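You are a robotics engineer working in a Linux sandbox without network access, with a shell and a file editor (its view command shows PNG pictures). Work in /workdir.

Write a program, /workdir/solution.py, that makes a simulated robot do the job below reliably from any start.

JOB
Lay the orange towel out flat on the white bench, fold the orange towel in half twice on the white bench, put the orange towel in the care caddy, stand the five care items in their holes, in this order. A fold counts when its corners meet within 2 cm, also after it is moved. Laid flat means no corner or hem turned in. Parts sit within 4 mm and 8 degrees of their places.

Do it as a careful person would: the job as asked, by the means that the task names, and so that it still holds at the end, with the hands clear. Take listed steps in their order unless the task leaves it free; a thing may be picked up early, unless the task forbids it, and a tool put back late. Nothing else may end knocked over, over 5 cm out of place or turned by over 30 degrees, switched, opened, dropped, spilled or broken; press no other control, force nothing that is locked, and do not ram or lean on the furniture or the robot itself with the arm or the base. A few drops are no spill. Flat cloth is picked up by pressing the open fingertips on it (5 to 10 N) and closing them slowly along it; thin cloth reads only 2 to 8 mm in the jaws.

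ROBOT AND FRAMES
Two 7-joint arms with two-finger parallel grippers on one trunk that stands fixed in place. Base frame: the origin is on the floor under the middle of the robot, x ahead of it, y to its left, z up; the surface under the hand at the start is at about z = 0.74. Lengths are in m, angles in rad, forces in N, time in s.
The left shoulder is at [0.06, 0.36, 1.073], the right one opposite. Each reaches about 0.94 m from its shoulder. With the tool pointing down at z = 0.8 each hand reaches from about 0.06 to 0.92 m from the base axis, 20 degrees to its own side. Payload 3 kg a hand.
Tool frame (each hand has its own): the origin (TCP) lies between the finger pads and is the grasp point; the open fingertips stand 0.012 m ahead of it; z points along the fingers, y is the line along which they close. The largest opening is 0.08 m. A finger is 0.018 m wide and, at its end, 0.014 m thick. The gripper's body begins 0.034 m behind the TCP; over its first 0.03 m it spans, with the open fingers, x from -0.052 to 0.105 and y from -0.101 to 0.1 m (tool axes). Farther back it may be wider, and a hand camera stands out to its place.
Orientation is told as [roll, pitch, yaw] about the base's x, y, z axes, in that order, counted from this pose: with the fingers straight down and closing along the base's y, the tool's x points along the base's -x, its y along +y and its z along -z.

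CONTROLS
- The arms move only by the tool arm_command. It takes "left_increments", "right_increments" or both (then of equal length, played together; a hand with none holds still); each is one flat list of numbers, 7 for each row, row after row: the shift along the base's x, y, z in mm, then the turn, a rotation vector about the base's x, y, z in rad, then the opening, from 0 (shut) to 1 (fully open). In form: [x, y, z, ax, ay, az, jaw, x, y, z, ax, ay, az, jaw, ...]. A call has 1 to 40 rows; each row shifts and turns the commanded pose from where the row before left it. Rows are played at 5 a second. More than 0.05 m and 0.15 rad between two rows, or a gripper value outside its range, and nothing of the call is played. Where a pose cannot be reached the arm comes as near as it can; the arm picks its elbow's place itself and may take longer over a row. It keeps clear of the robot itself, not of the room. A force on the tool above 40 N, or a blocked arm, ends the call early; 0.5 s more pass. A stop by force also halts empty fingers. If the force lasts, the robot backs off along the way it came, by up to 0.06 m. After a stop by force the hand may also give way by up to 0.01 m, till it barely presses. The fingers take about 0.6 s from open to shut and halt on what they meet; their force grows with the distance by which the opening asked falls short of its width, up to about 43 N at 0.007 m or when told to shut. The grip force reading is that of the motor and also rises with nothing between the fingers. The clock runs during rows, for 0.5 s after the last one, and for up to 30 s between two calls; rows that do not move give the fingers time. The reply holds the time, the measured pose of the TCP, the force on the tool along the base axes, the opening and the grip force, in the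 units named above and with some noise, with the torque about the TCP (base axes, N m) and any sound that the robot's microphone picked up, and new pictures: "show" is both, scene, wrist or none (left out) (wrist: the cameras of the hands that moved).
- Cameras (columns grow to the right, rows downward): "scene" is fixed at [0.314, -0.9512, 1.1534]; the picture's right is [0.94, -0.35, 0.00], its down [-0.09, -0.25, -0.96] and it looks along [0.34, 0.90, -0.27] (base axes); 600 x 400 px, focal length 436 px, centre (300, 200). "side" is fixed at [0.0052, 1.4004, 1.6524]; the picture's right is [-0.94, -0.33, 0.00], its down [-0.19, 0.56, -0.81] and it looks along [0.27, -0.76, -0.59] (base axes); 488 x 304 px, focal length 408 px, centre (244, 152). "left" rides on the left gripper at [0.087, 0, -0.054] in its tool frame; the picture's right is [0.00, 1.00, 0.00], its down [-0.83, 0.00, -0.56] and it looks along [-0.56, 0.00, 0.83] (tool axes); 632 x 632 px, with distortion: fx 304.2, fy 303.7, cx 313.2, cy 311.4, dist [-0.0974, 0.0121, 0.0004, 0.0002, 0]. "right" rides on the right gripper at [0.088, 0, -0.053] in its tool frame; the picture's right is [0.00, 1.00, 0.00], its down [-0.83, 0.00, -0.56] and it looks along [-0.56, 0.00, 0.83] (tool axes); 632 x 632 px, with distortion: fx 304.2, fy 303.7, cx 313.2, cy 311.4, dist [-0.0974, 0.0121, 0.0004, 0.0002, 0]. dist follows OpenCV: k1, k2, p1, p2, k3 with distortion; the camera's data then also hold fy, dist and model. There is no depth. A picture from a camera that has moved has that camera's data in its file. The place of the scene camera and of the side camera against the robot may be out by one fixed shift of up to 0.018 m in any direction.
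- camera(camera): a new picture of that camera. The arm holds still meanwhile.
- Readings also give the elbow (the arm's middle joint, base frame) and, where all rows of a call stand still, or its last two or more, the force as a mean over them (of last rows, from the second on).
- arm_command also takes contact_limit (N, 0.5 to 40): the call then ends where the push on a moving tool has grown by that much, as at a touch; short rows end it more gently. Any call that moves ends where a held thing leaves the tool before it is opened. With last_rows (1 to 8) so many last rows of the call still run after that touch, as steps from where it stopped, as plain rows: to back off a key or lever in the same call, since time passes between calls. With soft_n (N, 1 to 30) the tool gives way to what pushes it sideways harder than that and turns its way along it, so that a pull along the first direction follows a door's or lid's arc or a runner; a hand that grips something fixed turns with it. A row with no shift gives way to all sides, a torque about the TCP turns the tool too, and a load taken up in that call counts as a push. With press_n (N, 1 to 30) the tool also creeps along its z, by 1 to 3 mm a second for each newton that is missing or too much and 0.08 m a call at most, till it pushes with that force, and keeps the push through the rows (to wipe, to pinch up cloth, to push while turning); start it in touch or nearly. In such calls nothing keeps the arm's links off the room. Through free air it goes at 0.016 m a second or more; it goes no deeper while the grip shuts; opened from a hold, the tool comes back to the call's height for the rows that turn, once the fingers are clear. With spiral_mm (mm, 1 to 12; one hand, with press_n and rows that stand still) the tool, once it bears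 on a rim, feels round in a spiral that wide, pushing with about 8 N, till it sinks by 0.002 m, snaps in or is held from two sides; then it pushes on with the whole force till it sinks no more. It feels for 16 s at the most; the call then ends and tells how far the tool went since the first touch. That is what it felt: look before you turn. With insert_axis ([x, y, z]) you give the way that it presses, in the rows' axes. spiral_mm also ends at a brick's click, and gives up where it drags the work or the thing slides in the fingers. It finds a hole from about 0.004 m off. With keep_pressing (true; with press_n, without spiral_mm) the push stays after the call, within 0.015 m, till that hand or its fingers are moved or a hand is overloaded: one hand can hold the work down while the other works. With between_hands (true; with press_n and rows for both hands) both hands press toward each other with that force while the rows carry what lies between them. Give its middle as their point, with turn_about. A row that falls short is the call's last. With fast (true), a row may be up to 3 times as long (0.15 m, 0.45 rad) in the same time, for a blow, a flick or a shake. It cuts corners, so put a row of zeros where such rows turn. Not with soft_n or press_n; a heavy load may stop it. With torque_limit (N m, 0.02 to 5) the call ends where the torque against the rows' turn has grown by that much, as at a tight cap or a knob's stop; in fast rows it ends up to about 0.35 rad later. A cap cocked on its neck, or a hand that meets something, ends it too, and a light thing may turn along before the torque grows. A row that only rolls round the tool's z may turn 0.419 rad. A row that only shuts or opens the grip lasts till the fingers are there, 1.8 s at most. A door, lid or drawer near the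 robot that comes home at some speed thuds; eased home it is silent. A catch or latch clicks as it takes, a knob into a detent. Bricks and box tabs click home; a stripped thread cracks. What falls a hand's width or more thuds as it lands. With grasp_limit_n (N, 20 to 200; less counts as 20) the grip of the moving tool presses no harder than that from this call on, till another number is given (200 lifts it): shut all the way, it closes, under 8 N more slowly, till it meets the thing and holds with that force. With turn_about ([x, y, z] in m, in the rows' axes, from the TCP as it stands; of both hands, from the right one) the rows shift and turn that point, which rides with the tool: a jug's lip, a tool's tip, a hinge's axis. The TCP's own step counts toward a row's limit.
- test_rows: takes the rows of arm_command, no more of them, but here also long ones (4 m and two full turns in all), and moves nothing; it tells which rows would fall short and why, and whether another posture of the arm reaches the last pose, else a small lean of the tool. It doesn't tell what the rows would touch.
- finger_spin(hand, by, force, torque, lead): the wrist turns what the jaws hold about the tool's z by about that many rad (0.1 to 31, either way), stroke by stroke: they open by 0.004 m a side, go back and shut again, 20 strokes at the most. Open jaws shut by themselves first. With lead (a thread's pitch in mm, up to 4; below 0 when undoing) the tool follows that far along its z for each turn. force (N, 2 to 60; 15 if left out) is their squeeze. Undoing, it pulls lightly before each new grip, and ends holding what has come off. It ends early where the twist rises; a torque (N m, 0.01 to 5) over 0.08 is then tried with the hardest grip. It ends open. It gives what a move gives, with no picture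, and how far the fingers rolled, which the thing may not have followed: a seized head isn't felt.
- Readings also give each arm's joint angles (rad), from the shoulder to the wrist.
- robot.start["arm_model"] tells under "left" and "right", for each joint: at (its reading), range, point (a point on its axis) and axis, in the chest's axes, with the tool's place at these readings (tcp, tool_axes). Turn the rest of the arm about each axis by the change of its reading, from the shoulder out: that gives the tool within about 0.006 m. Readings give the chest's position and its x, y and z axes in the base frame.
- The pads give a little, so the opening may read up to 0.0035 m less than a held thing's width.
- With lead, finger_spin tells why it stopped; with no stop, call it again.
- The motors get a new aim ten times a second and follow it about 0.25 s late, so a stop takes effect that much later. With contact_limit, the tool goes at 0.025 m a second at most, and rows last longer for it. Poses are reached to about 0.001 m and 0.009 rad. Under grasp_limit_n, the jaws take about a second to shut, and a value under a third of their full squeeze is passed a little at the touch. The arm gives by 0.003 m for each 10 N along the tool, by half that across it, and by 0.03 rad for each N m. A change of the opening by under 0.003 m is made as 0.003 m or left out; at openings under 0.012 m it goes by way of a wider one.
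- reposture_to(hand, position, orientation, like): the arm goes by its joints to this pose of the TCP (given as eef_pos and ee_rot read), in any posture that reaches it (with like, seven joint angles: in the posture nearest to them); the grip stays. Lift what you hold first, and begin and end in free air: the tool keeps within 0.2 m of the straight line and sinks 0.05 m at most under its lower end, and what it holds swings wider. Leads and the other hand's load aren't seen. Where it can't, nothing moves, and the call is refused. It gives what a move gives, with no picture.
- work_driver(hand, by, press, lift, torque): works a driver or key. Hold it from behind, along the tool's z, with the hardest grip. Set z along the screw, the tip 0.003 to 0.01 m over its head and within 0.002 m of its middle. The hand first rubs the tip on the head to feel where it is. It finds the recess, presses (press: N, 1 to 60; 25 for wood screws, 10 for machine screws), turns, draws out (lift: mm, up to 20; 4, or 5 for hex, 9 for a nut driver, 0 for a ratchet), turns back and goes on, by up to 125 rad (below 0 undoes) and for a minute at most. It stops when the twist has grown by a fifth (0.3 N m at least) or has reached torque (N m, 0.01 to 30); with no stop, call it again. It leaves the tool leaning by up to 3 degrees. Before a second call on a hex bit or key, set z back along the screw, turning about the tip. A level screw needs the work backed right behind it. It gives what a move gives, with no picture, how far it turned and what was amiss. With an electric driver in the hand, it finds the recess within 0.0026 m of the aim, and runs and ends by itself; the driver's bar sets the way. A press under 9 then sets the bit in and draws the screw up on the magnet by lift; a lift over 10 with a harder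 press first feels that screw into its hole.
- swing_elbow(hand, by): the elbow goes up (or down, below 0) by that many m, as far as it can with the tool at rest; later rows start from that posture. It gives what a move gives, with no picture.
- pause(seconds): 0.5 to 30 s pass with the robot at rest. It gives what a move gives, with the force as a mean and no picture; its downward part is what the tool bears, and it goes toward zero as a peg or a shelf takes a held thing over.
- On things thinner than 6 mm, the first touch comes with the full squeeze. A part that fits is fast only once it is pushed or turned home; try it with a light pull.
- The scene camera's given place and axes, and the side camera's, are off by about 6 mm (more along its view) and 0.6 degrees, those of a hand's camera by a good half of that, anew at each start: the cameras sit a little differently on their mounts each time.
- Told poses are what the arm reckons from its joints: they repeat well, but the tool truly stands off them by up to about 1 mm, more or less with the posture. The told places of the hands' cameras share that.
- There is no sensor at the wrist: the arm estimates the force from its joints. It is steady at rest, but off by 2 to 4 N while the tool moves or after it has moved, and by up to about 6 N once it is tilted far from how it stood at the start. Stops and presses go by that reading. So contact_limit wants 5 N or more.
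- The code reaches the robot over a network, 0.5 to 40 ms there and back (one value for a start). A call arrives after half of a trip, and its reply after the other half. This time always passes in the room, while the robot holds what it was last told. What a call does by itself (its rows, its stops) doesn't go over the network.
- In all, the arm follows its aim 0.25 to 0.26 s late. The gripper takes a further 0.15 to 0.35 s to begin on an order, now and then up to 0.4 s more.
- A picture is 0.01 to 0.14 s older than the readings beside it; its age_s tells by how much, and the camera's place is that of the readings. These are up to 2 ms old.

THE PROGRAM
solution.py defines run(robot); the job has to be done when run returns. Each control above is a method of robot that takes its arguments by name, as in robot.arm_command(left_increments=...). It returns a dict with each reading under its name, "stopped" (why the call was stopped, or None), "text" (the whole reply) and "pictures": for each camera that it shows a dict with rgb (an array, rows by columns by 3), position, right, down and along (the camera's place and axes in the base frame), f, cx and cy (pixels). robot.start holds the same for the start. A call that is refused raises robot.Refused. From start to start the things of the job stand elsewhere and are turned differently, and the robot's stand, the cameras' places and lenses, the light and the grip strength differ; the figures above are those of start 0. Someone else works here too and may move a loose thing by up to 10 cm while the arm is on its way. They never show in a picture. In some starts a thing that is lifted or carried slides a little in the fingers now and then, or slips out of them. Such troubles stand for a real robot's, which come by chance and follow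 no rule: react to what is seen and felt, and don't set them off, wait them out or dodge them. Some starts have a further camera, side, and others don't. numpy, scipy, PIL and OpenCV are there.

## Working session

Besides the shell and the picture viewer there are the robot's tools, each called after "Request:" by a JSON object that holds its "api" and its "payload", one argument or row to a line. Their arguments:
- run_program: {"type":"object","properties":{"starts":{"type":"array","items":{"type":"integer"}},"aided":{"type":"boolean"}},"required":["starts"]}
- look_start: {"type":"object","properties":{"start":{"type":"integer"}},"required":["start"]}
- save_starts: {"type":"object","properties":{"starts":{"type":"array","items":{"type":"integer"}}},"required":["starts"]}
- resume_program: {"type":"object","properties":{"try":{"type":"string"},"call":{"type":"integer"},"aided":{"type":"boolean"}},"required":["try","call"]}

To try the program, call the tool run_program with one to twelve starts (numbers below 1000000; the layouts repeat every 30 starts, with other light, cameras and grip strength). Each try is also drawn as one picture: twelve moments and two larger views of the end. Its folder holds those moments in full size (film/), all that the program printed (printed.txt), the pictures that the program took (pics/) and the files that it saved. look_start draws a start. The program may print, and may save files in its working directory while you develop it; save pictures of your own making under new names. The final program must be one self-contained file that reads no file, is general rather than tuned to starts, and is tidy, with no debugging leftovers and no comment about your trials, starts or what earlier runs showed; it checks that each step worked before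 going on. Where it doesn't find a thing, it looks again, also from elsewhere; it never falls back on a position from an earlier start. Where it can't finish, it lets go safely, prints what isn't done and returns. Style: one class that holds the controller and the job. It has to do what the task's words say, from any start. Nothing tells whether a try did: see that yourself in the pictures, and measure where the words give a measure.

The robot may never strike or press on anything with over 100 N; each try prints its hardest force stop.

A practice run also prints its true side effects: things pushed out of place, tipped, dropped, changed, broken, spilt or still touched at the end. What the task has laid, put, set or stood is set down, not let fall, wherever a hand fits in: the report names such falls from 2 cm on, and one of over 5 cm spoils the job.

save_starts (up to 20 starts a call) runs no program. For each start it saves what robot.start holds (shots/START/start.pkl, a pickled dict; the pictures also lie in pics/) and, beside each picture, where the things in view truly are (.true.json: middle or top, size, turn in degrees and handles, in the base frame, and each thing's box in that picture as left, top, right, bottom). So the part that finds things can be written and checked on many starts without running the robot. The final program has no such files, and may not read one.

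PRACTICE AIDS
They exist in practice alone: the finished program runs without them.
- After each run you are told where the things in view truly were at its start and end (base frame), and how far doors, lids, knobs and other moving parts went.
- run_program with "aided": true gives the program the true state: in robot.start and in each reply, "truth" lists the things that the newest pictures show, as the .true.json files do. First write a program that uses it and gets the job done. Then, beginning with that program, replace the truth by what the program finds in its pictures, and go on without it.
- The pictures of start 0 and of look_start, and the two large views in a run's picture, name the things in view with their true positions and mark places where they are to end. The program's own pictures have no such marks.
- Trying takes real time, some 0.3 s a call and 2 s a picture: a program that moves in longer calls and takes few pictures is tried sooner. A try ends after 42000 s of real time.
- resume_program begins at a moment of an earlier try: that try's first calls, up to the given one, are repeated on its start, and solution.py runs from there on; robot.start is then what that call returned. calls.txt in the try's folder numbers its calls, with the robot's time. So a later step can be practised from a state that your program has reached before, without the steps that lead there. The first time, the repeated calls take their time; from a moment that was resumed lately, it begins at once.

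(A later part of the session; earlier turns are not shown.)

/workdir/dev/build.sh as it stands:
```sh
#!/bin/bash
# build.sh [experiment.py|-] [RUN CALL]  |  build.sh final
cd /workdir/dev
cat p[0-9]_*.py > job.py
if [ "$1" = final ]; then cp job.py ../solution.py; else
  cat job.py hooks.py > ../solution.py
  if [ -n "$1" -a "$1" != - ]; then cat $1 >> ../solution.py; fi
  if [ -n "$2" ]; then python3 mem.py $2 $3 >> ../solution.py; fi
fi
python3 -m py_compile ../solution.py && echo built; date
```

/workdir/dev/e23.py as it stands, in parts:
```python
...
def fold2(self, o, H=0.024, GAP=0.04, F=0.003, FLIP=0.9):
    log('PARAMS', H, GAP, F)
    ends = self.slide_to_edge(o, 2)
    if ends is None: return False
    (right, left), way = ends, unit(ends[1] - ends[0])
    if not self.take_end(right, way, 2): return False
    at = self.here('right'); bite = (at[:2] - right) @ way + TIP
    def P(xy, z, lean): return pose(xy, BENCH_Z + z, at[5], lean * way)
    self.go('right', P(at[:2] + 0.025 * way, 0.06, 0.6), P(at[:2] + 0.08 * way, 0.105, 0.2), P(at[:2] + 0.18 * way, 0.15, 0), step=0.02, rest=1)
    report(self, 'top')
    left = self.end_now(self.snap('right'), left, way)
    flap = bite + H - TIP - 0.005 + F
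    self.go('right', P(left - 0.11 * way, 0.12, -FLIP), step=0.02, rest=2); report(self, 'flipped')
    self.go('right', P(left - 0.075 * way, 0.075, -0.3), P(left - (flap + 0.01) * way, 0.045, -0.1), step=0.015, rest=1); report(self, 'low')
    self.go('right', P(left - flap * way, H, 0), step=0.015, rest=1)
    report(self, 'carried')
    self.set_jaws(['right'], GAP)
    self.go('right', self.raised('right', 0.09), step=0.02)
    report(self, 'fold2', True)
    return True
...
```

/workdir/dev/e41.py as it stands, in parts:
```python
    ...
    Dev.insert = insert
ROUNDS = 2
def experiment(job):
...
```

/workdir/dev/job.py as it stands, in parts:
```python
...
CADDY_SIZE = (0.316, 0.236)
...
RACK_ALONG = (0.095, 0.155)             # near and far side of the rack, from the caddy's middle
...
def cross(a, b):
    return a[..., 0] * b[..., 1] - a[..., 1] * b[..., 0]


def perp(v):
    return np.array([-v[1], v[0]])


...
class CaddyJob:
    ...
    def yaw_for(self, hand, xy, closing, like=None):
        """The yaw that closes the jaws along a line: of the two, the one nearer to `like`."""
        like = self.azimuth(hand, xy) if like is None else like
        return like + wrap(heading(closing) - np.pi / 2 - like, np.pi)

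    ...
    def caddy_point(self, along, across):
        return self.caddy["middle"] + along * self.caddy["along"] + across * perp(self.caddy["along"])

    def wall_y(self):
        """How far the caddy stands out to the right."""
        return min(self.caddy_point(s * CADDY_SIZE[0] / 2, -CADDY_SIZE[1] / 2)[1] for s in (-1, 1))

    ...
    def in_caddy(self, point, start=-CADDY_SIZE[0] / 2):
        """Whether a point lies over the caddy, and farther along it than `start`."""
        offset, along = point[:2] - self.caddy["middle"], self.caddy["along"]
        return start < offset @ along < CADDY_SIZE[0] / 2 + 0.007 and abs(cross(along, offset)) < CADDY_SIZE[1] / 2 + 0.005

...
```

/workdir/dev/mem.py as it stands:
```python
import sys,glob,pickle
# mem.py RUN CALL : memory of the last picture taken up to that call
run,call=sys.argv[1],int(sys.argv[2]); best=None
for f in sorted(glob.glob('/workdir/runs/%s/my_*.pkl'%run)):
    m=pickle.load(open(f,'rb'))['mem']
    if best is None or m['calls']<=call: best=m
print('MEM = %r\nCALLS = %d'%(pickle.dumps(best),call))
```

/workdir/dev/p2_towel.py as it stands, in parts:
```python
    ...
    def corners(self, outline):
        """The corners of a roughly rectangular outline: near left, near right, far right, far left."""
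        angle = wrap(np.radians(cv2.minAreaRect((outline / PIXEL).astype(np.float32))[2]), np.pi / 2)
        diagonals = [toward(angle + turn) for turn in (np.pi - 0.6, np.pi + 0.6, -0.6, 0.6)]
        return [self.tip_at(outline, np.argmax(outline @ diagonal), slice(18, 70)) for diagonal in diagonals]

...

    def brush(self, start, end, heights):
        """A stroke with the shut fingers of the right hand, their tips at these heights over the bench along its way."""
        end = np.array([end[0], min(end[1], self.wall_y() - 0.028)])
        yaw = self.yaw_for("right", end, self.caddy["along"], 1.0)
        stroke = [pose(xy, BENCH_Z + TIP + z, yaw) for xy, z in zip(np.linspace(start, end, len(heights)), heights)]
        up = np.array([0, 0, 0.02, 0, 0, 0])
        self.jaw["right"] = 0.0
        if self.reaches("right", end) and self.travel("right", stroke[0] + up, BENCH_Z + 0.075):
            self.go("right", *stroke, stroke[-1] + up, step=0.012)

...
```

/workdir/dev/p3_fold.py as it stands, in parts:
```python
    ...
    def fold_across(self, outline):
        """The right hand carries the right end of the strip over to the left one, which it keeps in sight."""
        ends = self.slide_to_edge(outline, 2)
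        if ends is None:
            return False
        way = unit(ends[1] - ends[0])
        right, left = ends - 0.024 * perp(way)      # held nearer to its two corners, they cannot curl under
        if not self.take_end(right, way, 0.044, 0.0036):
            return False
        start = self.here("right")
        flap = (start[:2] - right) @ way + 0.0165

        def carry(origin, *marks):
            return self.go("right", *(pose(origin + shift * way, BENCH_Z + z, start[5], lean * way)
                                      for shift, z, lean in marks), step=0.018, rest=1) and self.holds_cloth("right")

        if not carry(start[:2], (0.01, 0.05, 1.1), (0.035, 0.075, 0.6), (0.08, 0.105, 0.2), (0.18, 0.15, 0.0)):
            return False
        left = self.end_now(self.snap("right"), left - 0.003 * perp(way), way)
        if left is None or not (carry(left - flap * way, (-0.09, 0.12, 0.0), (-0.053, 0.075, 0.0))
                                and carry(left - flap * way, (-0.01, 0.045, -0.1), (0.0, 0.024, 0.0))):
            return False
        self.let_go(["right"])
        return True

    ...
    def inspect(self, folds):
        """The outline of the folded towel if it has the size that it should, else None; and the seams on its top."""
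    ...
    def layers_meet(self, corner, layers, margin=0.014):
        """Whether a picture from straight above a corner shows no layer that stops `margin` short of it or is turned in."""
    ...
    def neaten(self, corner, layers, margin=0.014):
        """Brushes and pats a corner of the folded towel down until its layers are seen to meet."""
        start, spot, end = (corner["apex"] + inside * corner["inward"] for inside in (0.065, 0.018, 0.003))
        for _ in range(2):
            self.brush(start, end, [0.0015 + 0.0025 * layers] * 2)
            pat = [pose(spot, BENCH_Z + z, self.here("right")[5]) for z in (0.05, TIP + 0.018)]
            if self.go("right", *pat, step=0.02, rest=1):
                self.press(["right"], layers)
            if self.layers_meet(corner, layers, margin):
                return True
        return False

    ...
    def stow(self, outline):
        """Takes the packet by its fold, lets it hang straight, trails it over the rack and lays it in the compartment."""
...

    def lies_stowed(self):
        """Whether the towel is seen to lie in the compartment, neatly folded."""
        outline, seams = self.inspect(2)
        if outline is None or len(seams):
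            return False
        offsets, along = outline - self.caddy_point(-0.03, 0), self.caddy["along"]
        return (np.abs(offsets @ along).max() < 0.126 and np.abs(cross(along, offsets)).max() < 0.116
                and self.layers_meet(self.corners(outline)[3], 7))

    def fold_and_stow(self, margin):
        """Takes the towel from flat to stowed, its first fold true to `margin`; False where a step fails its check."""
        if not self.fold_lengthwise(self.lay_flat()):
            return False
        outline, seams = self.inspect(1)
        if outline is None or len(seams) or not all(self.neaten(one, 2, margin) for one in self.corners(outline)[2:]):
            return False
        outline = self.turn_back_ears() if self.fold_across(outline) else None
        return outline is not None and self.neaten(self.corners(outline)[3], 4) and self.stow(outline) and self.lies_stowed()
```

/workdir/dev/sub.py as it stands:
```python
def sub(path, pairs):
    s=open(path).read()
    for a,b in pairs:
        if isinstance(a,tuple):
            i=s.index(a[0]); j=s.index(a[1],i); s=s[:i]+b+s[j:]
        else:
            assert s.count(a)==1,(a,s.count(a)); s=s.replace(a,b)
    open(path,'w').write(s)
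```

```bash
cd /workdir/dev; python3 - <<'E'
from sub import sub
sub('p2_towel.py',[
('''    def brush(self, start, end, heights):''','''    def short_of_wall(self, point, inside):
        """The point, drawn back so that shut fingers clear the caddy's wall or, inside it, the rack; and the way to that."""
        along = self.caddy["along"]
        way, limit = (along, RACK_ALONG[0] - 0.018) if inside else (perp(along), -CADDY_SIZE[1] / 2 - 0.028)
        return point - max((point - self.caddy["middle"]) @ way - limit, 0) * way, way

    def brush(self, start, end, heights):'''),
('''        end = np.array([end[0], min(end[1], self.wall_y() - 0.028)])
        yaw = self.yaw_for("right", end, self.caddy["along"], 1.0)
''','''        end, to_wall = self.short_of_wall(end, self.in_caddy(start))
        yaw = self.yaw_for("right", end, perp(to_wall), 1.0)
''')])
sub('p3_fold.py',[
('+ 0.0165','+ 0.0145'),
('left - 0.003 * perp(way), way)','left, way)'),
('''        for _ in range(2):
            self.brush(start, end''','''        spot = self.short_of_wall(spot, self.in_caddy(start))[0]
        for _ in range(2):
            self.brush(start, end'''),
(('    def lies_stowed(self):','    def fold_and_stow'),'''    def lies_stowed(self, tidy=False):
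        """Whether the towel is seen to lie in the compartment, neatly folded; `tidy` first pats its loose corner down."""
        outline, seams = self.inspect(2)
        if outline is None:
            return False
        offsets, along, loose = outline - self.caddy_point(-0.03, 0), self.caddy["along"], self.corners(outline)[3]
        if np.abs(offsets @ along).max() > 0.126 or np.abs(cross(along, offsets)).max() > 0.116:
            return False
        if tidy:        # the caddy's floor is about as thick as two more layers
            return self.neaten(loose, 6) and self.lies_stowed()
        return len(seams) == 0 and self.layers_meet(loose, 6)

'''),
('''        return outline is not None and self.neaten(self.corners(outline)[3], 4) and self.stow(outline) and self.lies_stowed()
''','''        if outline is None or not self.neaten(self.corners(outline)[3], 4):
            return False
        return self.stow(outline) and self.lies_stowed(tidy=True)
''')])
E
sed -i 's/^ROUNDS = 2/ROUNDS = 3/; s/^    if abs(job.state.*$/    if True:/' e41.py; tail -8 e41.py; ./build.sh e41.py
```

```text
    Dev.insert = insert
ROUNDS = 3
def experiment(job):
    watch(job)
    if True:
        Dev.stand_items = lambda self: None
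    job.run()
    tstate(job, 'end', 'left')
built
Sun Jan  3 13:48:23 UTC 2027
```

Request:
{"api": "run_program", "payload": {
  "starts": [720,721,722,723,729,730,738,740,744,745,746,748],
  "aided": true
}}

```text
start 720: the program ran to its end; ended at 684 s after 340 calls; force stops 0; side effects: none; picture: runs/083_start720/film.png
truly, at the start (base frame, m): orange towel middle [0.44, -0.198, 0.761], its own corners [[0.451, -0.31, 0.747], [0.416, -0.244, 0.741], [0.533, -0.151, 0.754], [0.415, -0.204, 0.741]], 19% lying open; white bench top [0.64, 0.179, 0.74], turned 90.0 degrees; care caddy top [0.415, 0.154, 0.744], turned 90.0 degrees; green solution bottle middle [0.492, 0.349, 0.794], turned -90.0 degrees; mini whitener bottle middle [0.306, 0.349, 0.788], turned -90.0 degrees; round dauber brush middle [0.552, 0.349, 0.79], turned -90.0 degrees; suede eraser middle [0.428, 0.349, 0.779], turned -90.0 degrees; cedar block middle [0.366, 0.349, 0.775], turned -90.0 degrees; stock board middle [0.43, 0.349, 0.744], turned -90.0 degrees; care caddy middle [0.445, 0.154, 0.758], turned -90.0 degrees; folded grey shorts middle [0.436, 0.579, 0.764], turned -89.0 degrees; blue work shorts middle [0.863, 0.533, 0.768], its own corners (two of the hem, then the upper outer ends) [[0.907, 0.486, 0.741], [0.894, 0.594, 0.741], [0.912, 0.584, 0.764], [0.95, 0.531, 0.743]], the middle of its top edge [0.869, 0.623, 0.776], 24% lying open; folded black shorts middle [0.428, 0.576, 0.748], turned -91.0 degrees
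truly, at the end (base frame, m): orange towel middle [0.429, 0.157, 0.748], its own corners [[0.525, 0.224, 0.756], [0.518, 0.223, 0.757], [0.519, 0.228, 0.745], [0.522, 0.226, 0.755]], 26% lying open; white bench top [0.64, 0.179, 0.74], turned 90.0 degrees; care caddy top [0.415, 0.154, 0.744], turned 90.0 degrees; green solution bottle middle [0.492, 0.349, 0.794], turned -90.0 degrees; mini whitener bottle middle [0.306, 0.349, 0.788], turned -90.0 degrees; round dauber brush middle [0.552, 0.349, 0.79], turned -90.0 degrees; suede eraser middle [0.428, 0.349, 0.779], turned -90.0 degrees; cedar block middle [0.366, 0.349, 0.775], turned -90.0 degrees; folded grey shorts middle [0.436, 0.579, 0.764], turned -89.0 degrees; folded black shorts middle [0.428, 0.576, 0.748], turned -91.0 degrees
flat at 425
f1:17 s0; f2:17 s0; f2:14 s0; f2:13 s0; f2:13 s0; Done: the folded towel is in the caddy and the five care items stand in their holes.

start 721: the program ran to its end; ended at 739 s after 360 calls; force stops 0; side effects: none; picture: runs/083_start721/film.png
truly, at the start (base frame, m): orange towel middle [0.44, -0.277, 0.762], its own corners [[0.516, -0.359, 0.751], [0.44, -0.328, 0.741], [0.47, -0.169, 0.741], [0.424, -0.34, 0.745]], 16% lying open; white bench top [0.64, 0.079, 0.74], turned 90.0 degrees; care caddy top [0.415, 0.054, 0.744], turned 90.0 degrees; green solution bottle middle [0.492, 0.249, 0.794], turned -90.0 degrees; mini whitener bottle middle [0.306, 0.249, 0.788], turned -90.0 degrees; round dauber brush middle [0.552, 0.249, 0.79], turned -90.0 degrees; suede eraser middle [0.428, 0.249, 0.779], turned -90.0 degrees; cedar block middle [0.366, 0.249, 0.775], turned -90.0 degrees; stock board middle [0.43, 0.249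, 0.744], turned -90.0 degrees; care caddy middle [0.445, 0.054, 0.758], turned -90.0 degrees; folded grey shorts middle [0.436, 0.479, 0.764], turned -89.0 degrees; folded black shorts middle [0.428, 0.476, 0.748], turned -91.0 degrees
truly, at the end (base frame, m): orange towel middle [0.433, 0.054, 0.748], its own corners [[0.528, 0.122, 0.75], [0.524, 0.124, 0.75], [0.526, 0.124, 0.755], [0.529, 0.122, 0.752]], 25% lying open; white bench top [0.64, 0.079, 0.74], turned 90.0 degrees; care caddy top [0.415, 0.055, 0.744], turned 90.0 degrees; green solution bottle middle [0.492, 0.249, 0.794], turned -90.0 degrees; mini whitener bottle middle [0.306, 0.249, 0.788], turned -90.0 degrees; round dauber brush middle [0.552, 0.249, 0.79], turned -90.0 degrees; suede eraser middle [0.428, 0.249, 0.779], turned -90.0 degrees; cedar block middle [0.366, 0.249, 0.775], turned -90.0 degrees; folded grey shorts middle [0.436, 0.479, 0.764], turned -89.0 degrees; folded black shorts middle [0.428, 0.476, 0.748], turned -91.0 degrees
flat at 444
f1:11 s0; f2:9 s337; f2:9 s312; f2:9 s302; f2:6 s0; f2:6 s0; f2:6 s0; Done: the folded towel is in the caddy and the five care items stand in their holes.

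start 722: the program ran to its end; ended at 493 s after 253 calls; force stops 0; side effects: none; picture: runs/083_start722/film.png
truly, at the start (base frame, m): orange towel middle [0.547, -0.396, 0.761], its own corners [[0.556, -0.505, 0.747], [0.524, -0.436, 0.741], [0.602, -0.331, 0.771], [0.499, -0.419, 0.741]], 24% lying open; white bench top [0.69, -0.021, 0.74], turned 90.0 degrees; care caddy top [0.465, -0.046, 0.744], turned 90.0 degrees; green solution bottle middle [0.542, 0.149, 0.794], turned -90.0 degrees; mini whitener bottle middle [0.356, 0.149, 0.788], turned -90.0 degrees; round dauber brush middle [0.602, 0.149, 0.79], turned -90.0 degrees; suede eraser middle [0.491, 0.152, 0.779], turned -153.0 degrees; cedar block middle [0.416, 0.149, 0.775], turned -90.0 degrees; stock board middle [0.48, 0.149, 0.744], turned -90.0 degrees; care caddy middle [0.495, -0.046, 0.758], turned -90.0 degrees; folded grey shorts middle [0.486, 0.379, 0.764], turned -89.0 degrees; folded black shorts middle [0.478, 0.376, 0.748], turned -91.0 degrees; blue work shorts middle [0.912, 0.333, 0.768], its own corners (two of the hem, then the upper outer ends) [[0.957, 0.286, 0.741], [0.944, 0.395, 0.741], [0.962, 0.384, 0.764], [1.0, 0.332, 0.743]], the middle of its top edge [0.919, 0.423, 0.776], 24% lying open
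truly, at the end (base frame, m): orange towel middle [0.479, -0.046, 0.748], its own corners [[0.568, 0.026, 0.745], [0.572, 0.023, 0.746], [0.575, 0.024, 0.747], [0.574, 0.02, 0.75]], 24% lying open; white bench top [0.69, -0.021, 0.74], turned 90.0 degrees; care caddy top [0.465, -0.046, 0.744], turned 90.0 degrees; green solution bottle middle [0.542, 0.149, 0.794], turned -90.0 degrees; mini whitener bottle middle [0.356, 0.149, 0.788], turned -90.0 degrees; round dauber brush middle [0.602, 0.149, 0.79], turned -90.0 degrees; suede eraser middle [0.491, 0.152, 0.779], turned -153.0 degrees; cedar block middle [0.416, 0.149, 0.775], turned -90.0 degrees; folded grey shorts middle [0.486, 0.379, 0.764], turned -89.0 degrees; folded black shorts middle [0.478, 0.376, 0.748], turned -91.0 degrees
flat at 244
f1:7 s0; f2:8 s0; f2:10 s0; f2:10 s0; f2:10 s0; Done: the folded towel is in the caddy and the five care items stand in their holes.

start 723: the program ran to its end; ended at 810 s after 409 calls; force stops 1, the hardest at 50 N; side effects: none; picture: runs/083_start723/film.png
truly, at the start (base frame, m): orange towel middle [0.416, -0.301, 0.764], its own corners [[0.49, -0.395, 0.753], [0.424, -0.368, 0.742], [0.441, -0.169, 0.741], [0.397, -0.345, 0.741]], 18% lying open; white bench top [0.64, 0.029, 0.74], turned 90.0 degrees; care caddy top [0.415, 0.004, 0.744], turned 90.0 degrees; green solution bottle middle [0.492, 0.199, 0.794], turned -90.0 degrees; mini whitener bottle middle [0.306, 0.199, 0.788], turned -90.0 degrees; round dauber brush middle [0.552, 0.199, 0.79], turned -90.0 degrees; suede eraser middle [0.441, 0.197, 0.779], turned 171.0 degrees; cedar block middle [0.366, 0.199, 0.775], turned -90.0 degrees; stock board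 middle [0.43, 0.199, 0.744], turned -90.0 degrees; care caddy middle [0.445, 0.004, 0.758], turned -90.0 degrees
truly, at the end (base frame, m): orange towel middle [0.434, 0.003, 0.748], its own corners [[0.531, 0.071, 0.746], [0.527, 0.071, 0.745], [0.528, 0.074, 0.755], [0.53, 0.069, 0.748]], 26% lying open; white bench top [0.64, 0.029, 0.74], turned 90.0 degrees; care caddy top [0.415, 0.004, 0.744], turned 90.0 degrees; green solution bottle middle [0.492, 0.199, 0.794], turned -90.0 degrees; mini whitener bottle middle [0.306, 0.199, 0.788], turned -90.0 degrees; round dauber brush middle [0.552, 0.199, 0.79], turned -90.0 degrees; suede eraser middle [0.441, 0.197, 0.779], turned 171.0 degrees; cedar block middle [0.366, 0.199, 0.775], turned -90.0 degrees; folded grey shorts middle [0.436, 0.429, 0.764], turned -89.0 degrees; folded black shorts middle [0.428, 0.426, 0.748], turned -91.0 degrees
flat at 532
f1:9 s0; f2:11 s44; f2:12 s0; f2:12 s0; f2:10 s0; f2:10 s0; Done: the folded towel is in the caddy and the five care items stand in their holes.

start 729: the program ran to its end; ended at 712 s after 339 calls; force stops 0; side effects: none; picture: runs/083_start729/film.png
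truly, at the start (base frame, m): orange towel middle [0.484, -0.299, 0.761], its own corners [[0.514, -0.404, 0.753], [0.458, -0.339, 0.741], [0.578, -0.239, 0.741], [0.428, -0.313, 0.741]], 18% lying open; white bench top [0.64, 0.079, 0.74], turned 90.0 degrees; care caddy top [0.415, 0.054, 0.744], turned 90.0 degrees; green solution bottle middle [0.492, 0.249, 0.794], turned -90.0 degrees; mini whitener bottle middle [0.306, 0.249, 0.788], turned -90.0 degrees; round dauber brush middle [0.552, 0.249, 0.79], turned -90.0 degrees; suede eraser middle [0.447, 0.246, 0.779], turned 13.0 degrees; cedar block middle [0.366, 0.249, 0.775], turned -90.0 degrees; stock board middle [0.43, 0.249, 0.744], turned -90.0 degrees; care caddy middle [0.445, 0.054, 0.758], turned -90.0 degrees; folded grey shorts middle [0.436, 0.479, 0.764], turned -89.0 degrees; folded black shorts middle [0.428, 0.476, 0.748], turned -91.0 degrees
truly, at the end (base frame, m): orange towel middle [0.432, 0.056, 0.748], its own corners [[0.523, 0.126, 0.745], [0.527, 0.129, 0.747], [0.529, 0.125, 0.748], [0.525, 0.12, 0.76]], 26% lying open; white bench top [0.64, 0.079, 0.74], turned 90.0 degrees; care caddy top [0.415, 0.054, 0.744], turned 90.0 degrees; green solution bottle middle [0.492, 0.249, 0.794], turned -90.0 degrees; mini whitener bottle middle [0.306, 0.249, 0.788], turned -90.0 degrees; round dauber brush middle [0.552, 0.249, 0.79], turned -90.0 degrees; suede eraser middle [0.447, 0.246, 0.779], turned 13.0 degrees; cedar block middle [0.366, 0.249, 0.775], turned -90.0 degrees; folded grey shorts middle [0.436, 0.479, 0.764], turned -89.0 degrees; folded black shorts middle [0.428, 0.476, 0.748], turned -91.0 degrees
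flat at 446
f1:11 s0; f2:14 s1002; f2:13 s0; f2:16 s0; f2:16 s0; f2:16 s0; Done: the folded towel is in the caddy and the five care items stand in their holes.

start 730: the program ran to its end; ended at 589 s after 291 calls; force stops 1, the hardest at 48 N; side effects: none; picture: runs/083_start730/film.png
truly, at the start (base frame, m): orange towel middle [0.576, -0.363, 0.762], its own corners [[0.627, -0.463, 0.745], [0.567, -0.425, 0.741], [0.592, -0.228, 0.755], [0.555, -0.412, 0.761]], 23% lying open; white bench top [0.69, -0.021, 0.74], turned 90.0 degrees; care caddy top [0.465, -0.046, 0.744], turned 90.0 degrees; green solution bottle middle [0.542, 0.149, 0.794], turned -90.0 degrees; mini whitener bottle middle [0.335, 0.105, 0.788], turned 180.0 degrees; round dauber brush middle [0.602, 0.149, 0.79], turned -90.0 degrees; suede eraser middle [0.478, 0.149, 0.779], turned -90.0 degrees; cedar block middle [0.416, 0.149, 0.775], turned -90.0 degrees; stock board middle [0.48, 0.149, 0.744], turned -90.0 degrees; folded grey shorts middle [0.486, 0.379, 0.764], turned -89.0 degrees; care caddy middle [0.495, -0.046, 0.758], turned -90.0 degrees; folded black shorts middle [0.478, 0.376, 0.748], turned -91.0 degrees; blue work shorts middle [0.912, 0.333, 0.768], its own corners (two of the hem, then the upper outer ends) [[0.957, 0.286, 0.741], [0.944, 0.395, 0.741], [0.962, 0.384, 0.764], [1.0, 0.332, 0.743]], the middle of its top edge [0.919, 0.423, 0.776], 24% lying open
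truly, at the end (base frame, m): orange towel middle [0.482, -0.052, 0.748], its own corners [[0.581, 0.013, 0.747], [0.576, 0.009, 0.745], [0.578, 0.017, 0.749], [0.58, 0.013, 0.748]], 27% lying open; white bench top [0.69, -0.021, 0.74], turned 90.0 degrees; care caddy top [0.465, -0.045, 0.744], turned 90.0 degrees; green solution bottle middle [0.542, 0.149, 0.794], turned -90.0 degrees; mini whitener bottle middle [0.335, 0.105, 0.788], turned 180.0 degrees; round dauber brush middle [0.602, 0.149, 0.79], turned -90.0 degrees; suede eraser middle [0.478, 0.149, 0.779], turned -90.0 degrees; cedar block middle [0.416, 0.149, 0.775], turned -90.0 degrees; folded grey shorts middle [0.486, 0.379, 0.764], turned -89.0 degrees; folded black shorts middle [0.478, 0.376, 0.748], turned -91.0 degrees
flat at 341
f1:9 s0; f2:12 s0; f2:9 s0; f2:9 s0; f2:9 s0; Done: the folded towel is in the caddy and the five care items stand in their holes.

start 738: the program ran to its end; ended at 2323 s after 1051 calls; force stops 1, the hardest at 65 N; side effects: none; picture: runs/083_start738/film.png
truly, at the start (base frame, m): orange towel middle [0.589, -0.186, 0.759], its own corners [[0.625, -0.29, 0.741], [0.578, -0.236, 0.741], [0.672, -0.149, 0.755], [0.528, -0.164, 0.741]], 23% lying open; white bench top [0.69, 0.179, 0.74], turned 90.0 degrees; care caddy top [0.465, 0.154, 0.744], turned 90.0 degrees; green solution bottle middle [0.542, 0.349, 0.794], turned -90.0 degrees; mini whitener bottle middle [0.356, 0.349, 0.788], turned -90.0 degrees; round dauber brush middle [0.602, 0.349, 0.79], turned -90.0 degrees; suede eraser middle [0.478, 0.349, 0.779], turned -90.0 degrees; cedar block middle [0.416, 0.349, 0.775], turned -90.0 degrees; stock board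 middle [0.48, 0.349, 0.744], turned -90.0 degrees; care caddy middle [0.495, 0.154, 0.758], turned -90.0 degrees; folded grey shorts middle [0.486, 0.579, 0.764], turned -89.0 degrees
truly, at the end (base frame, m): orange towel middle [0.507, -0.087, 0.746], its own corners [[0.595, -0.016, 0.742], [0.603, -0.021, 0.741], [0.599, -0.015, 0.742], [0.572, -0.001, 0.747]], 25% lying open; white bench top [0.69, 0.179, 0.74], turned 90.0 degrees; care caddy top [0.465, 0.154, 0.744], turned 90.0 degrees; green solution bottle middle [0.542, 0.349, 0.794], turned -90.0 degrees; mini whitener bottle middle [0.356, 0.349, 0.788], turned -90.0 degrees; round dauber brush middle [0.602, 0.349, 0.79], turned -90.0 degrees; suede eraser middle [0.478, 0.349, 0.779], turned -90.0 degrees; cedar block middle [0.416, 0.349, 0.775], turned -90.0 degrees; folded grey shorts middle [0.486, 0.579, 0.764], turned -89.0 degrees; folded black shorts middle [0.478, 0.576, 0.748], turned -91.0 degrees
flat at 327
f1:15 s0; flat at 1356
f1:16 s0; f2:12 s0; flat at 2137
f1:10 s0; f2:17 s87; f2:20 s38; f2:20 s691; f2:32 s196; Not done: lay the towel flat, fold it twice and put it in the caddy; stand the care items in their holes (dev cap).

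start 740: the program ran to its end; ended at 718 s after 357 calls; force stops 0; side effects: none; picture: runs/083_start740/film.png
truly, at the start (base frame, m): orange towel middle [0.641, -0.362, 0.764], its own corners [[0.681, -0.466, 0.746], [0.619, -0.394, 0.741], [0.705, -0.286, 0.763], [0.61, -0.406, 0.741]], 19% lying open; white bench top [0.74, 0.029, 0.74], turned 90.0 degrees; care caddy top [0.515, 0.004, 0.744], turned 90.0 degrees; green solution bottle middle [0.592, 0.199, 0.794], turned -90.0 degrees; mini whitener bottle middle [0.406, 0.199, 0.788], turned -90.0 degrees; round dauber brush middle [0.652, 0.199, 0.79], turned -90.0 degrees; suede eraser middle [0.528, 0.199, 0.779], turned -90.0 degrees; cedar block middle [0.466, 0.199, 0.775], turned -90.0 degrees; stock board middle [0.53, 0.199, 0.744], turned -90.0 degrees; folded grey shorts middle [0.536, 0.429, 0.764], turned -89.0 degrees; care caddy middle [0.545, 0.004, 0.758], turned -90.0 degrees; folded black shorts middle [0.528, 0.426, 0.748], turned -91.0 degrees; blue work shorts middle [0.962, 0.383, 0.768], its own corners (two of the hem, then the upper outer ends) [[1.007, 0.336, 0.741], [0.994, 0.445, 0.741], [1.012, 0.434, 0.764], [1.05, 0.382, 0.743]], the middle of its top edge [0.969, 0.473, 0.776], 24% lying open
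truly, at the end (base frame, m): orange towel middle [0.532, 0.006, 0.748], its own corners [[0.619, 0.084, 0.745], [0.625, 0.079, 0.745], [0.631, 0.071, 0.748], [0.627, 0.072, 0.75]], 27% lying open; white bench top [0.74, 0.029, 0.74], turned 90.0 degrees; care caddy top [0.515, 0.004, 0.744], turned 90.0 degrees; green solution bottle middle [0.592, 0.199, 0.794], turned -90.0 degrees; mini whitener bottle middle [0.406, 0.199, 0.788], turned -90.0 degrees; round dauber brush middle [0.652, 0.199, 0.79], turned -90.0 degrees; suede eraser middle [0.528, 0.199, 0.779], turned -90.0 degrees; cedar block middle [0.466, 0.199, 0.775], turned -90.0 degrees; folded grey shorts middle [0.536, 0.429, 0.764], turned -89.0 degrees; folded black shorts middle [0.528, 0.426, 0.748], turned -91.0 degrees
flat at 455
f1:6 s0; f2:12 s655; f2:11 s0; f2:19 s0; f2:18 s0; f2:18 s0; Done: the folded towel is in the caddy and the five care items stand in their holes.

start 744: the program ran to its end; ended at 634 s after 304 calls; force stops 0; side effects: none; picture: runs/083_start744/film.png
truly, at the start (base frame, m): orange towel middle [0.443, -0.29, 0.76], its own corners [[0.504, -0.392, 0.753], [0.446, -0.351, 0.741], [0.492, -0.192, 0.743], [0.405, -0.328, 0.741]], 20% lying open; white bench top [0.64, 0.079, 0.74], turned 90.0 degrees; care caddy top [0.415, 0.054, 0.744], turned 90.0 degrees; green solution bottle middle [0.492, 0.249, 0.794], turned -90.0 degrees; mini whitener bottle middle [0.306, 0.249, 0.788], turned -90.0 degrees; round dauber brush middle [0.552, 0.249, 0.79], turned -90.0 degrees; suede eraser middle [0.428, 0.249, 0.779], turned -90.0 degrees; cedar block middle [0.366, 0.249, 0.775], turned -90.0 degrees; stock board middle [0.43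, 0.249, 0.744], turned -90.0 degrees; care caddy middle [0.445, 0.054, 0.758], turned -90.0 degrees; folded grey shorts middle [0.436, 0.479, 0.764], turned -89.0 degrees; folded black shorts middle [0.428, 0.476, 0.748], turned -91.0 degrees
truly, at the end (base frame, m): orange towel middle [0.432, 0.056, 0.748], its own corners [[0.521, 0.129, 0.745], [0.526, 0.128, 0.748], [0.527, 0.127, 0.749], [0.523, 0.124, 0.758]], 26% lying open; white bench top [0.64, 0.079, 0.74], turned 90.0 degrees; care caddy top [0.415, 0.054, 0.744], turned 90.0 degrees; green solution bottle middle [0.492, 0.249, 0.794], turned -90.0 degrees; mini whitener bottle middle [0.306, 0.249, 0.788], turned -90.0 degrees; round dauber brush middle [0.552, 0.249, 0.79], turned -90.0 degrees; suede eraser middle [0.428, 0.249, 0.779], turned -90.0 degrees; cedar block middle [0.366, 0.249, 0.775], turned -90.0 degrees; folded grey shorts middle [0.436, 0.479, 0.764], turned -89.0 degrees; folded black shorts middle [0.428, 0.476, 0.748], turned -91.0 degrees
flat at 350
f1:10 s0; f2:11 s1548; f2:12 s121; f2:12 s0; f2:15 s0; f2:14 s0; f2:14 s0; Done: the folded towel is in the caddy and the five care items stand in their holes.

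start 745: the program ran to its end; ended at 2524 s after 1231 calls; force stops 3, the hardest at 59 N; side effects: none; picture: runs/083_start745/film.png
truly, at the start (base frame, m): orange towel middle [0.447, -0.17, 0.76], its own corners [[0.515, -0.263, 0.762], [0.46, -0.236, 0.742], [0.502, -0.021, 0.746], [0.396, -0.209, 0.741]], 20% lying open; white bench top [0.64, 0.179, 0.74], turned 90.0 degrees; care caddy top [0.415, 0.154, 0.744], turned 90.0 degrees; green solution bottle middle [0.492, 0.349, 0.794], turned -90.0 degrees; mini whitener bottle middle [0.296, 0.355, 0.788], turned 101.0 degrees; round dauber brush middle [0.552, 0.349, 0.79], turned -90.0 degrees; suede eraser middle [0.428, 0.349, 0.779], turned -90.0 degrees; cedar block middle [0.366, 0.349, 0.775], turned -90.0 degrees; stock board middle [0.43, 0.349, 0.744], turned -90.0 degrees; folded grey shorts middle [0.436, 0.579, 0.764], turned -89.0 degrees; folded black shorts middle [0.428, 0.576, 0.748], turned -91.0 degrees; care caddy middle [0.445, 0.154, 0.758], turned -90.0 degrees; blue work shorts middle [0.863, 0.533, 0.768], its own corners (two of the hem, then the upper outer ends) [[0.907, 0.486, 0.741], [0.894, 0.594, 0.741], [0.912, 0.584, 0.764], [0.95, 0.531, 0.743]], the middle of its top edge [0.869, 0.623, 0.776], 24% lying open
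truly, at the end (base frame, m): orange towel middle [0.426, 0.153, 0.748], its own corners [[0.511, 0.228, 0.746], [0.518, 0.226, 0.754], [0.523, 0.221, 0.752], [0.517, 0.216, 0.758]], 26% lying open; white bench top [0.64, 0.179, 0.74], turned 90.0 degrees; care caddy top [0.415, 0.154, 0.744], turned 90.0 degrees; green solution bottle middle [0.492, 0.349, 0.794], turned -90.0 degrees; mini whitener bottle middle [0.296, 0.355, 0.788], turned 101.0 degrees; round dauber brush middle [0.552, 0.349, 0.79], turned -90.0 degrees; suede eraser middle [0.428, 0.349, 0.779], turned -90.0 degrees; cedar block middle [0.366, 0.349, 0.775], turned -90.0 degrees; folded grey shorts middle [0.436, 0.579, 0.764], turned -89.0 degrees; folded black shorts middle [0.428, 0.576, 0.748], turned -91.0 degrees
flat at 297
f1:28 s0; f2:31 s1120; f2:30 s0; f2:37 s10; flat at 1419
f1:7 s0; f2:9 s82; f2:8 s23; f2:9 s0; flat at 2254
f1:10 s0; f2:12 s1060; f2:13 s0; f2:19 s0; f2:18 s0; f2:18 s0; Done: the folded towel is in the caddy and the five care items stand in their holes.

start 746: the program ran to its end; ended at 789 s after 387 calls; force stops 0; side effects: none; picture: runs/083_start746/film.png
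truly, at the start (base frame, m): orange towel middle [0.528, -0.135, 0.764], its own corners [[0.578, -0.237, 0.753], [0.524, -0.192, 0.741], [0.618, -0.045, 0.741], [0.487, -0.17, 0.767]], 17% lying open; white bench top [0.64, 0.179, 0.74], turned 90.0 degrees; care caddy top [0.415, 0.154, 0.744], turned 90.0 degrees; green solution bottle middle [0.492, 0.349, 0.794], turned -90.0 degrees; mini whitener bottle middle [0.306, 0.349, 0.788], turned -90.0 degrees; round dauber brush middle [0.552, 0.349, 0.79], turned -90.0 degrees; suede eraser middle [0.428, 0.349, 0.779], turned -90.0 degrees; cedar block middle [0.366, 0.349, 0.775], turned -90.0 degrees; stock board middle [0.43, 0.349, 0.744], turned -90.0 degrees; care caddy middle [0.445, 0.154, 0.758], turned -90.0 degrees; folded grey shorts middle [0.436, 0.579, 0.764], turned -89.0 degrees; folded black shorts middle [0.428, 0.576, 0.748], turned -91.0 degrees
truly, at the end (base frame, m): orange towel middle [0.427, 0.155, 0.748], its own corners [[0.52, 0.225, 0.749], [0.516, 0.224, 0.745], [0.524, 0.225, 0.751], [0.523, 0.223, 0.75]], 25% lying open; white bench top [0.64, 0.179, 0.74], turned 90.0 degrees; care caddy top [0.415, 0.154, 0.744], turned 90.0 degrees; green solution bottle middle [0.492, 0.349, 0.794], turned -90.0 degrees; mini whitener bottle middle [0.306, 0.349, 0.788], turned -90.0 degrees; round dauber brush middle [0.552, 0.349, 0.79], turned -90.0 degrees; suede eraser middle [0.428, 0.349, 0.779], turned -90.0 degrees; cedar block middle [0.366, 0.349, 0.775], turned -90.0 degrees; folded grey shorts middle [0.436, 0.579, 0.764], turned -89.0 degrees; folded black shorts middle [0.428, 0.576, 0.748], turned -91.0 degrees
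flat at 511
f1:11 s0; f2:17 s67; f2:19 s31; f2:19 s29; f2:11 s0; f2:10 s0; f2:10 s0; Done: the folded towel is in the caddy and the five care items stand in their holes.

start 748: the program ran to its end; ended at 2231 s after 1035 calls; force stops 0; side effects: none; picture: runs/083_start748/film.png
truly, at the start (base frame, m): orange towel middle [0.522, -0.248, 0.76], its own corners [[0.592, -0.34, 0.757], [0.523, -0.303, 0.741], [0.584, -0.146, 0.741], [0.507, -0.28, 0.741]], 18% lying open; white bench top [0.69, 0.129, 0.74], turned 90.0 degrees; care caddy top [0.465, 0.104, 0.744], turned 90.0 degrees; green solution bottle middle [0.542, 0.299, 0.794], turned -90.0 degrees; mini whitener bottle middle [0.356, 0.299, 0.788], turned -90.0 degrees; round dauber brush middle [0.602, 0.299, 0.79], turned -90.0 degrees; suede eraser middle [0.478, 0.299, 0.779], turned -90.0 degrees; cedar block middle [0.416, 0.299, 0.775], turned -90.0 degrees; stock board middle [0.48, 0.299, 0.744], turned -90.0 degrees; care caddy middle [0.495, 0.104, 0.758], turned -90.0 degrees
truly, at the end (base frame, m): orange towel middle [0.489, -0.25, 0.743], its own corners [[0.556, -0.051, 0.754], [0.554, -0.055, 0.746], [0.552, -0.448, 0.741], [0.557, -0.444, 0.744]], 50% lying open; white bench top [0.69, 0.129, 0.74], turned 90.0 degrees; care caddy top [0.465, 0.104, 0.744], turned 90.0 degrees; green solution bottle middle [0.542, 0.299, 0.794], turned -90.0 degrees; mini whitener bottle middle [0.356, 0.299, 0.788], turned -90.0 degrees; round dauber brush middle [0.602, 0.299, 0.79], turned -90.0 degrees; suede eraser middle [0.478, 0.299, 0.779], turned -90.0 degrees; cedar block middle [0.416, 0.299, 0.775], turned -90.0 degrees; folded grey shorts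 middle [0.486, 0.529, 0.764], turned -89.0 degrees; folded black shorts middle [0.478, 0.526, 0.748], turned -91.0 degrees
flat at 329
f1:9 s0; f2:15 s0; f2:36 bad; flat at 836
f1:8 s0; f2:14 s12; f2:14 s0; flat at 2165
f1:9 bad; Not done: lay the towel flat, fold it twice and put it in the caddy; stand the care items in their holes (dev cap).
```

```bash
cd /workdir/runs; for s in 738 745 748; do echo == $s; grep "^< \(fold_\|stow\|layers_meet\|take_end\|slide_to\|lay_flat\|turn_back\)\|^CHECK" 083_start$s/log.txt | sed 's/ real=.*//; s/(\[.*\])//' | cut -c1-50 | tr '\n' ';' | sed 's/< lay_flat/\n&/g'; echo; done; echo; for f in 083_*/log.txt; do awk -v f=$f '/^> /{c=$0} /^      #/{p=$0} /TEXT/ && /[4-9][0-9] N|force on the tool (rose|was|exc|above)/{print substr(f,10,3), substr(c,1,28), substr(p,7,95)}' $f; done; echo; for r in 069 072 077 083; do echo $r $(cat ${r}_*/printed.txt | grep -o "f1:[0-9]* s0; f2:[0-9]* s[0-9]*" | sed 's/.* s//' | tr '\n' ' '); done
```

```text
== 738

< lay_flat <(1363, 2)> t=327 #160;< fold_lengthwise True t=366 #180;CHECK 1 worst 15 s0;< layers_meet False t=391 #193;< layers_meet False t=406 #200;
< lay_flat <(1354, 2)> t=1356 #580;< fold_lengthwise True t=1395 #600;CHECK 1 worst 16 s0;< layers_meet True t=1419 #612;< layers_meet True t=1434 #620;< slide_to_edge  t=1456 #634;< take_end True t=1466 #640;< fold_across True t=1480 #646;CHECK 2 worst 12 s0;< turn_back_ears <(682, 2)> t=1484 #650;< layers_meet False t=1500 #658;< layers_meet False t=1517 #667;
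< lay_flat <(1357, 2)> t=2137 #957;< fold_lengthwise True t=2178 #976;CHECK 1 worst 10 s0;< layers_meet True t=2203 #988;< layers_meet True t=2220 #996;< slide_to_edge  t=2239 #1009;< take_end True t=2249 #1015;< fold_across True t=2261 #1021;CHECK 2 worst 17 s87;CHECK 2 worst 20 s38;CHECK 2 worst 20 s691;CHECK 2 worst 32 s196;< turn_back_ears None t=2314 #1045;
== 745

< lay_flat <(1364, 2)> t=297 #136;< fold_lengthwise True t=336 #155;CHECK 1 worst 28 s0;< layers_meet True t=359 #167;< layers_meet True t=375 #175;< slide_to_edge  t=394 #187;< take_end True t=404 #193;< fold_across True t=416 #199;CHECK 2 worst 31 s1120;CHECK 2 worst 30 s0;< turn_back_ears <(681, 2)> t=434 #209;< layers_meet True t=452 #218;< slide_to_edge  t=483 #235;< take_end True t=493 #241;< stow True t=512 #246;CHECK 2 worst 37 s10;< layers_meet False t=535 #259;< layers_meet False t=550 #267;
< lay_flat <(1359, 2)> t=1419 #677;< fold_lengthwise True t=1460 #696;CHECK 1 worst 7 s0;< layers_meet True t=1484 #708;< layers_meet True t=1500 #716;< slide_to_edge  t=1518 #729;< take_end True t=1528 #735;< fold_across True t=1541 #741;CHECK 2 worst 9 s82;CHECK 2 worst 8 s23;CHECK 2 worst 9 s0;< turn_back_ears <(678, 2)> t=1570 #757;< layers_meet False t=1586 #765;< layers_meet False t=1603 #774;
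< lay_flat <(1352, 2)> t=2254 #1085;< fold_lengthwise True t=2294 #1105;CHECK 1 worst 10 s0;< layers_meet True t=2317 #1117;< layers_meet True t=2333 #1125;< slide_to_edge  t=2354 #1138;< take_end True t=2364 #1144;< fold_across True t=2376 #1150;CHECK 2 worst 12 s1060;CHECK 2 worst 13 s0;< turn_back_ears <(677, 2)> t=2394 #1160;< layers_meet True t=2411 #1168;< slide_to_edge  t=2443 #1186;< take_end True t=2453 #1192;< stow True t=2472 #1197;CHECK 2 worst 19 s0;< layers_meet True t=2497 #1211;CHECK 2 worst 18 s0;< layers_meet True t=2509 #1218;CHECK 2 worst 18 s0;< layers_meet True t=2517 #1224;
== 748

< lay_flat <(1364, 2)> t=329 #152;< fold_lengthwise True t=370 #172;CHECK 1 worst 9 s0;< layers_meet True t=394 #184;< layers_meet True t=408 #191;< slide_to_edge  t=428 #203;< take_end True t=438 #209;< fold_across True t=450 #215;CHECK 2 worst 15 s0;< turn_back_ears <(690, 2)> t=455 #219;< layers_meet True t=473 #228;< slide_to_edge  t=519 #257;< take_end True t=533 #263;< stow True t=552 #268;CHECK 2 worst 36 bad;
< lay_flat <(1365, 2)> t=836 #396;< fold_lengthwise True t=874 #415;CHECK 1 worst 8 s0;< layers_meet True t=900 #429;< layers_meet True t=916 #437;< slide_to_edge  t=936 #450;< take_end True t=946 #456;< fold_across True t=958 #462;CHECK 2 worst 14 s12;CHECK 2 worst 14 s0;< turn_back_ears <(669, 2)> t=980 #473;< layers_meet True t=996 #481;< slide_to_edge None t=1061 #523;< stow False t=1061 #523;
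< lay_flat <(1370, 2)> t=2165 #1002;< fold_lengthwise True t=2216 #1022;CHECK 1 worst 9 bad;

723 > take {left: tip[ 0.392 -0. #212 t=438.6 r[ 0.391 -0.514  0.754  0.003  0.002  1.586] F[-1.9, 2.9, 4.3] w0.0020 g23  Q [-0.
730 > uncurl tip[ 0.359 -0.197]  #129 t=286.7 r[ 0.381 -0.211  0.754 -0.002 -0.001  0.819] F[-0.4, -0.9, 0.9] w0.0297 g0  Q [ 0.
738 > uncurl tip[ 0.441 -0.387]  #828 t=1857.6 r[ 0.452 -0.371  0.754  0.     0.    -0.679] F[0.4, -2.2, 2.8] w0.0297 g0  Q [ 0.
745 > uncurl tip[ 0.434 -0.39 ]  #605 t=1257.7 r[ 0.448 -0.374  0.754 -0.004  0.001 -0.78 ] F[1.2, -0.2, 1.6] w0.0298 g0  Q [-0.
745 > take {left: tip[0.485 0.00 #979 t=2029.4 r[ 0.472 -0.37   0.754  0.002  0.     1.597] F[2.1, -0.9, -0.7] w0.0360 g0  Q [ 0
745 > uncurl tip[ 0.439 -0.384]  #1065 t=2210.1 r[ 0.451 -0.368  0.755  0.002 -0.005 -0.709] F[0.4, 1.2, 1.8] w0.0301 g0  Q [ 0.

069 1228 0 952 1465 1234 944 0 1494 1807 1153 1169 731 1171 86
072 1567 155 0 1385 0 1417 1747 1326 1325 174 1066 0 0 0
077 0 655 933 0 1095 1357 0 113 15 0 1003 301 0 1265
083 0 337 0 44 1002 0 0 87 655 1548 1120 82 1060 67 0 12
```

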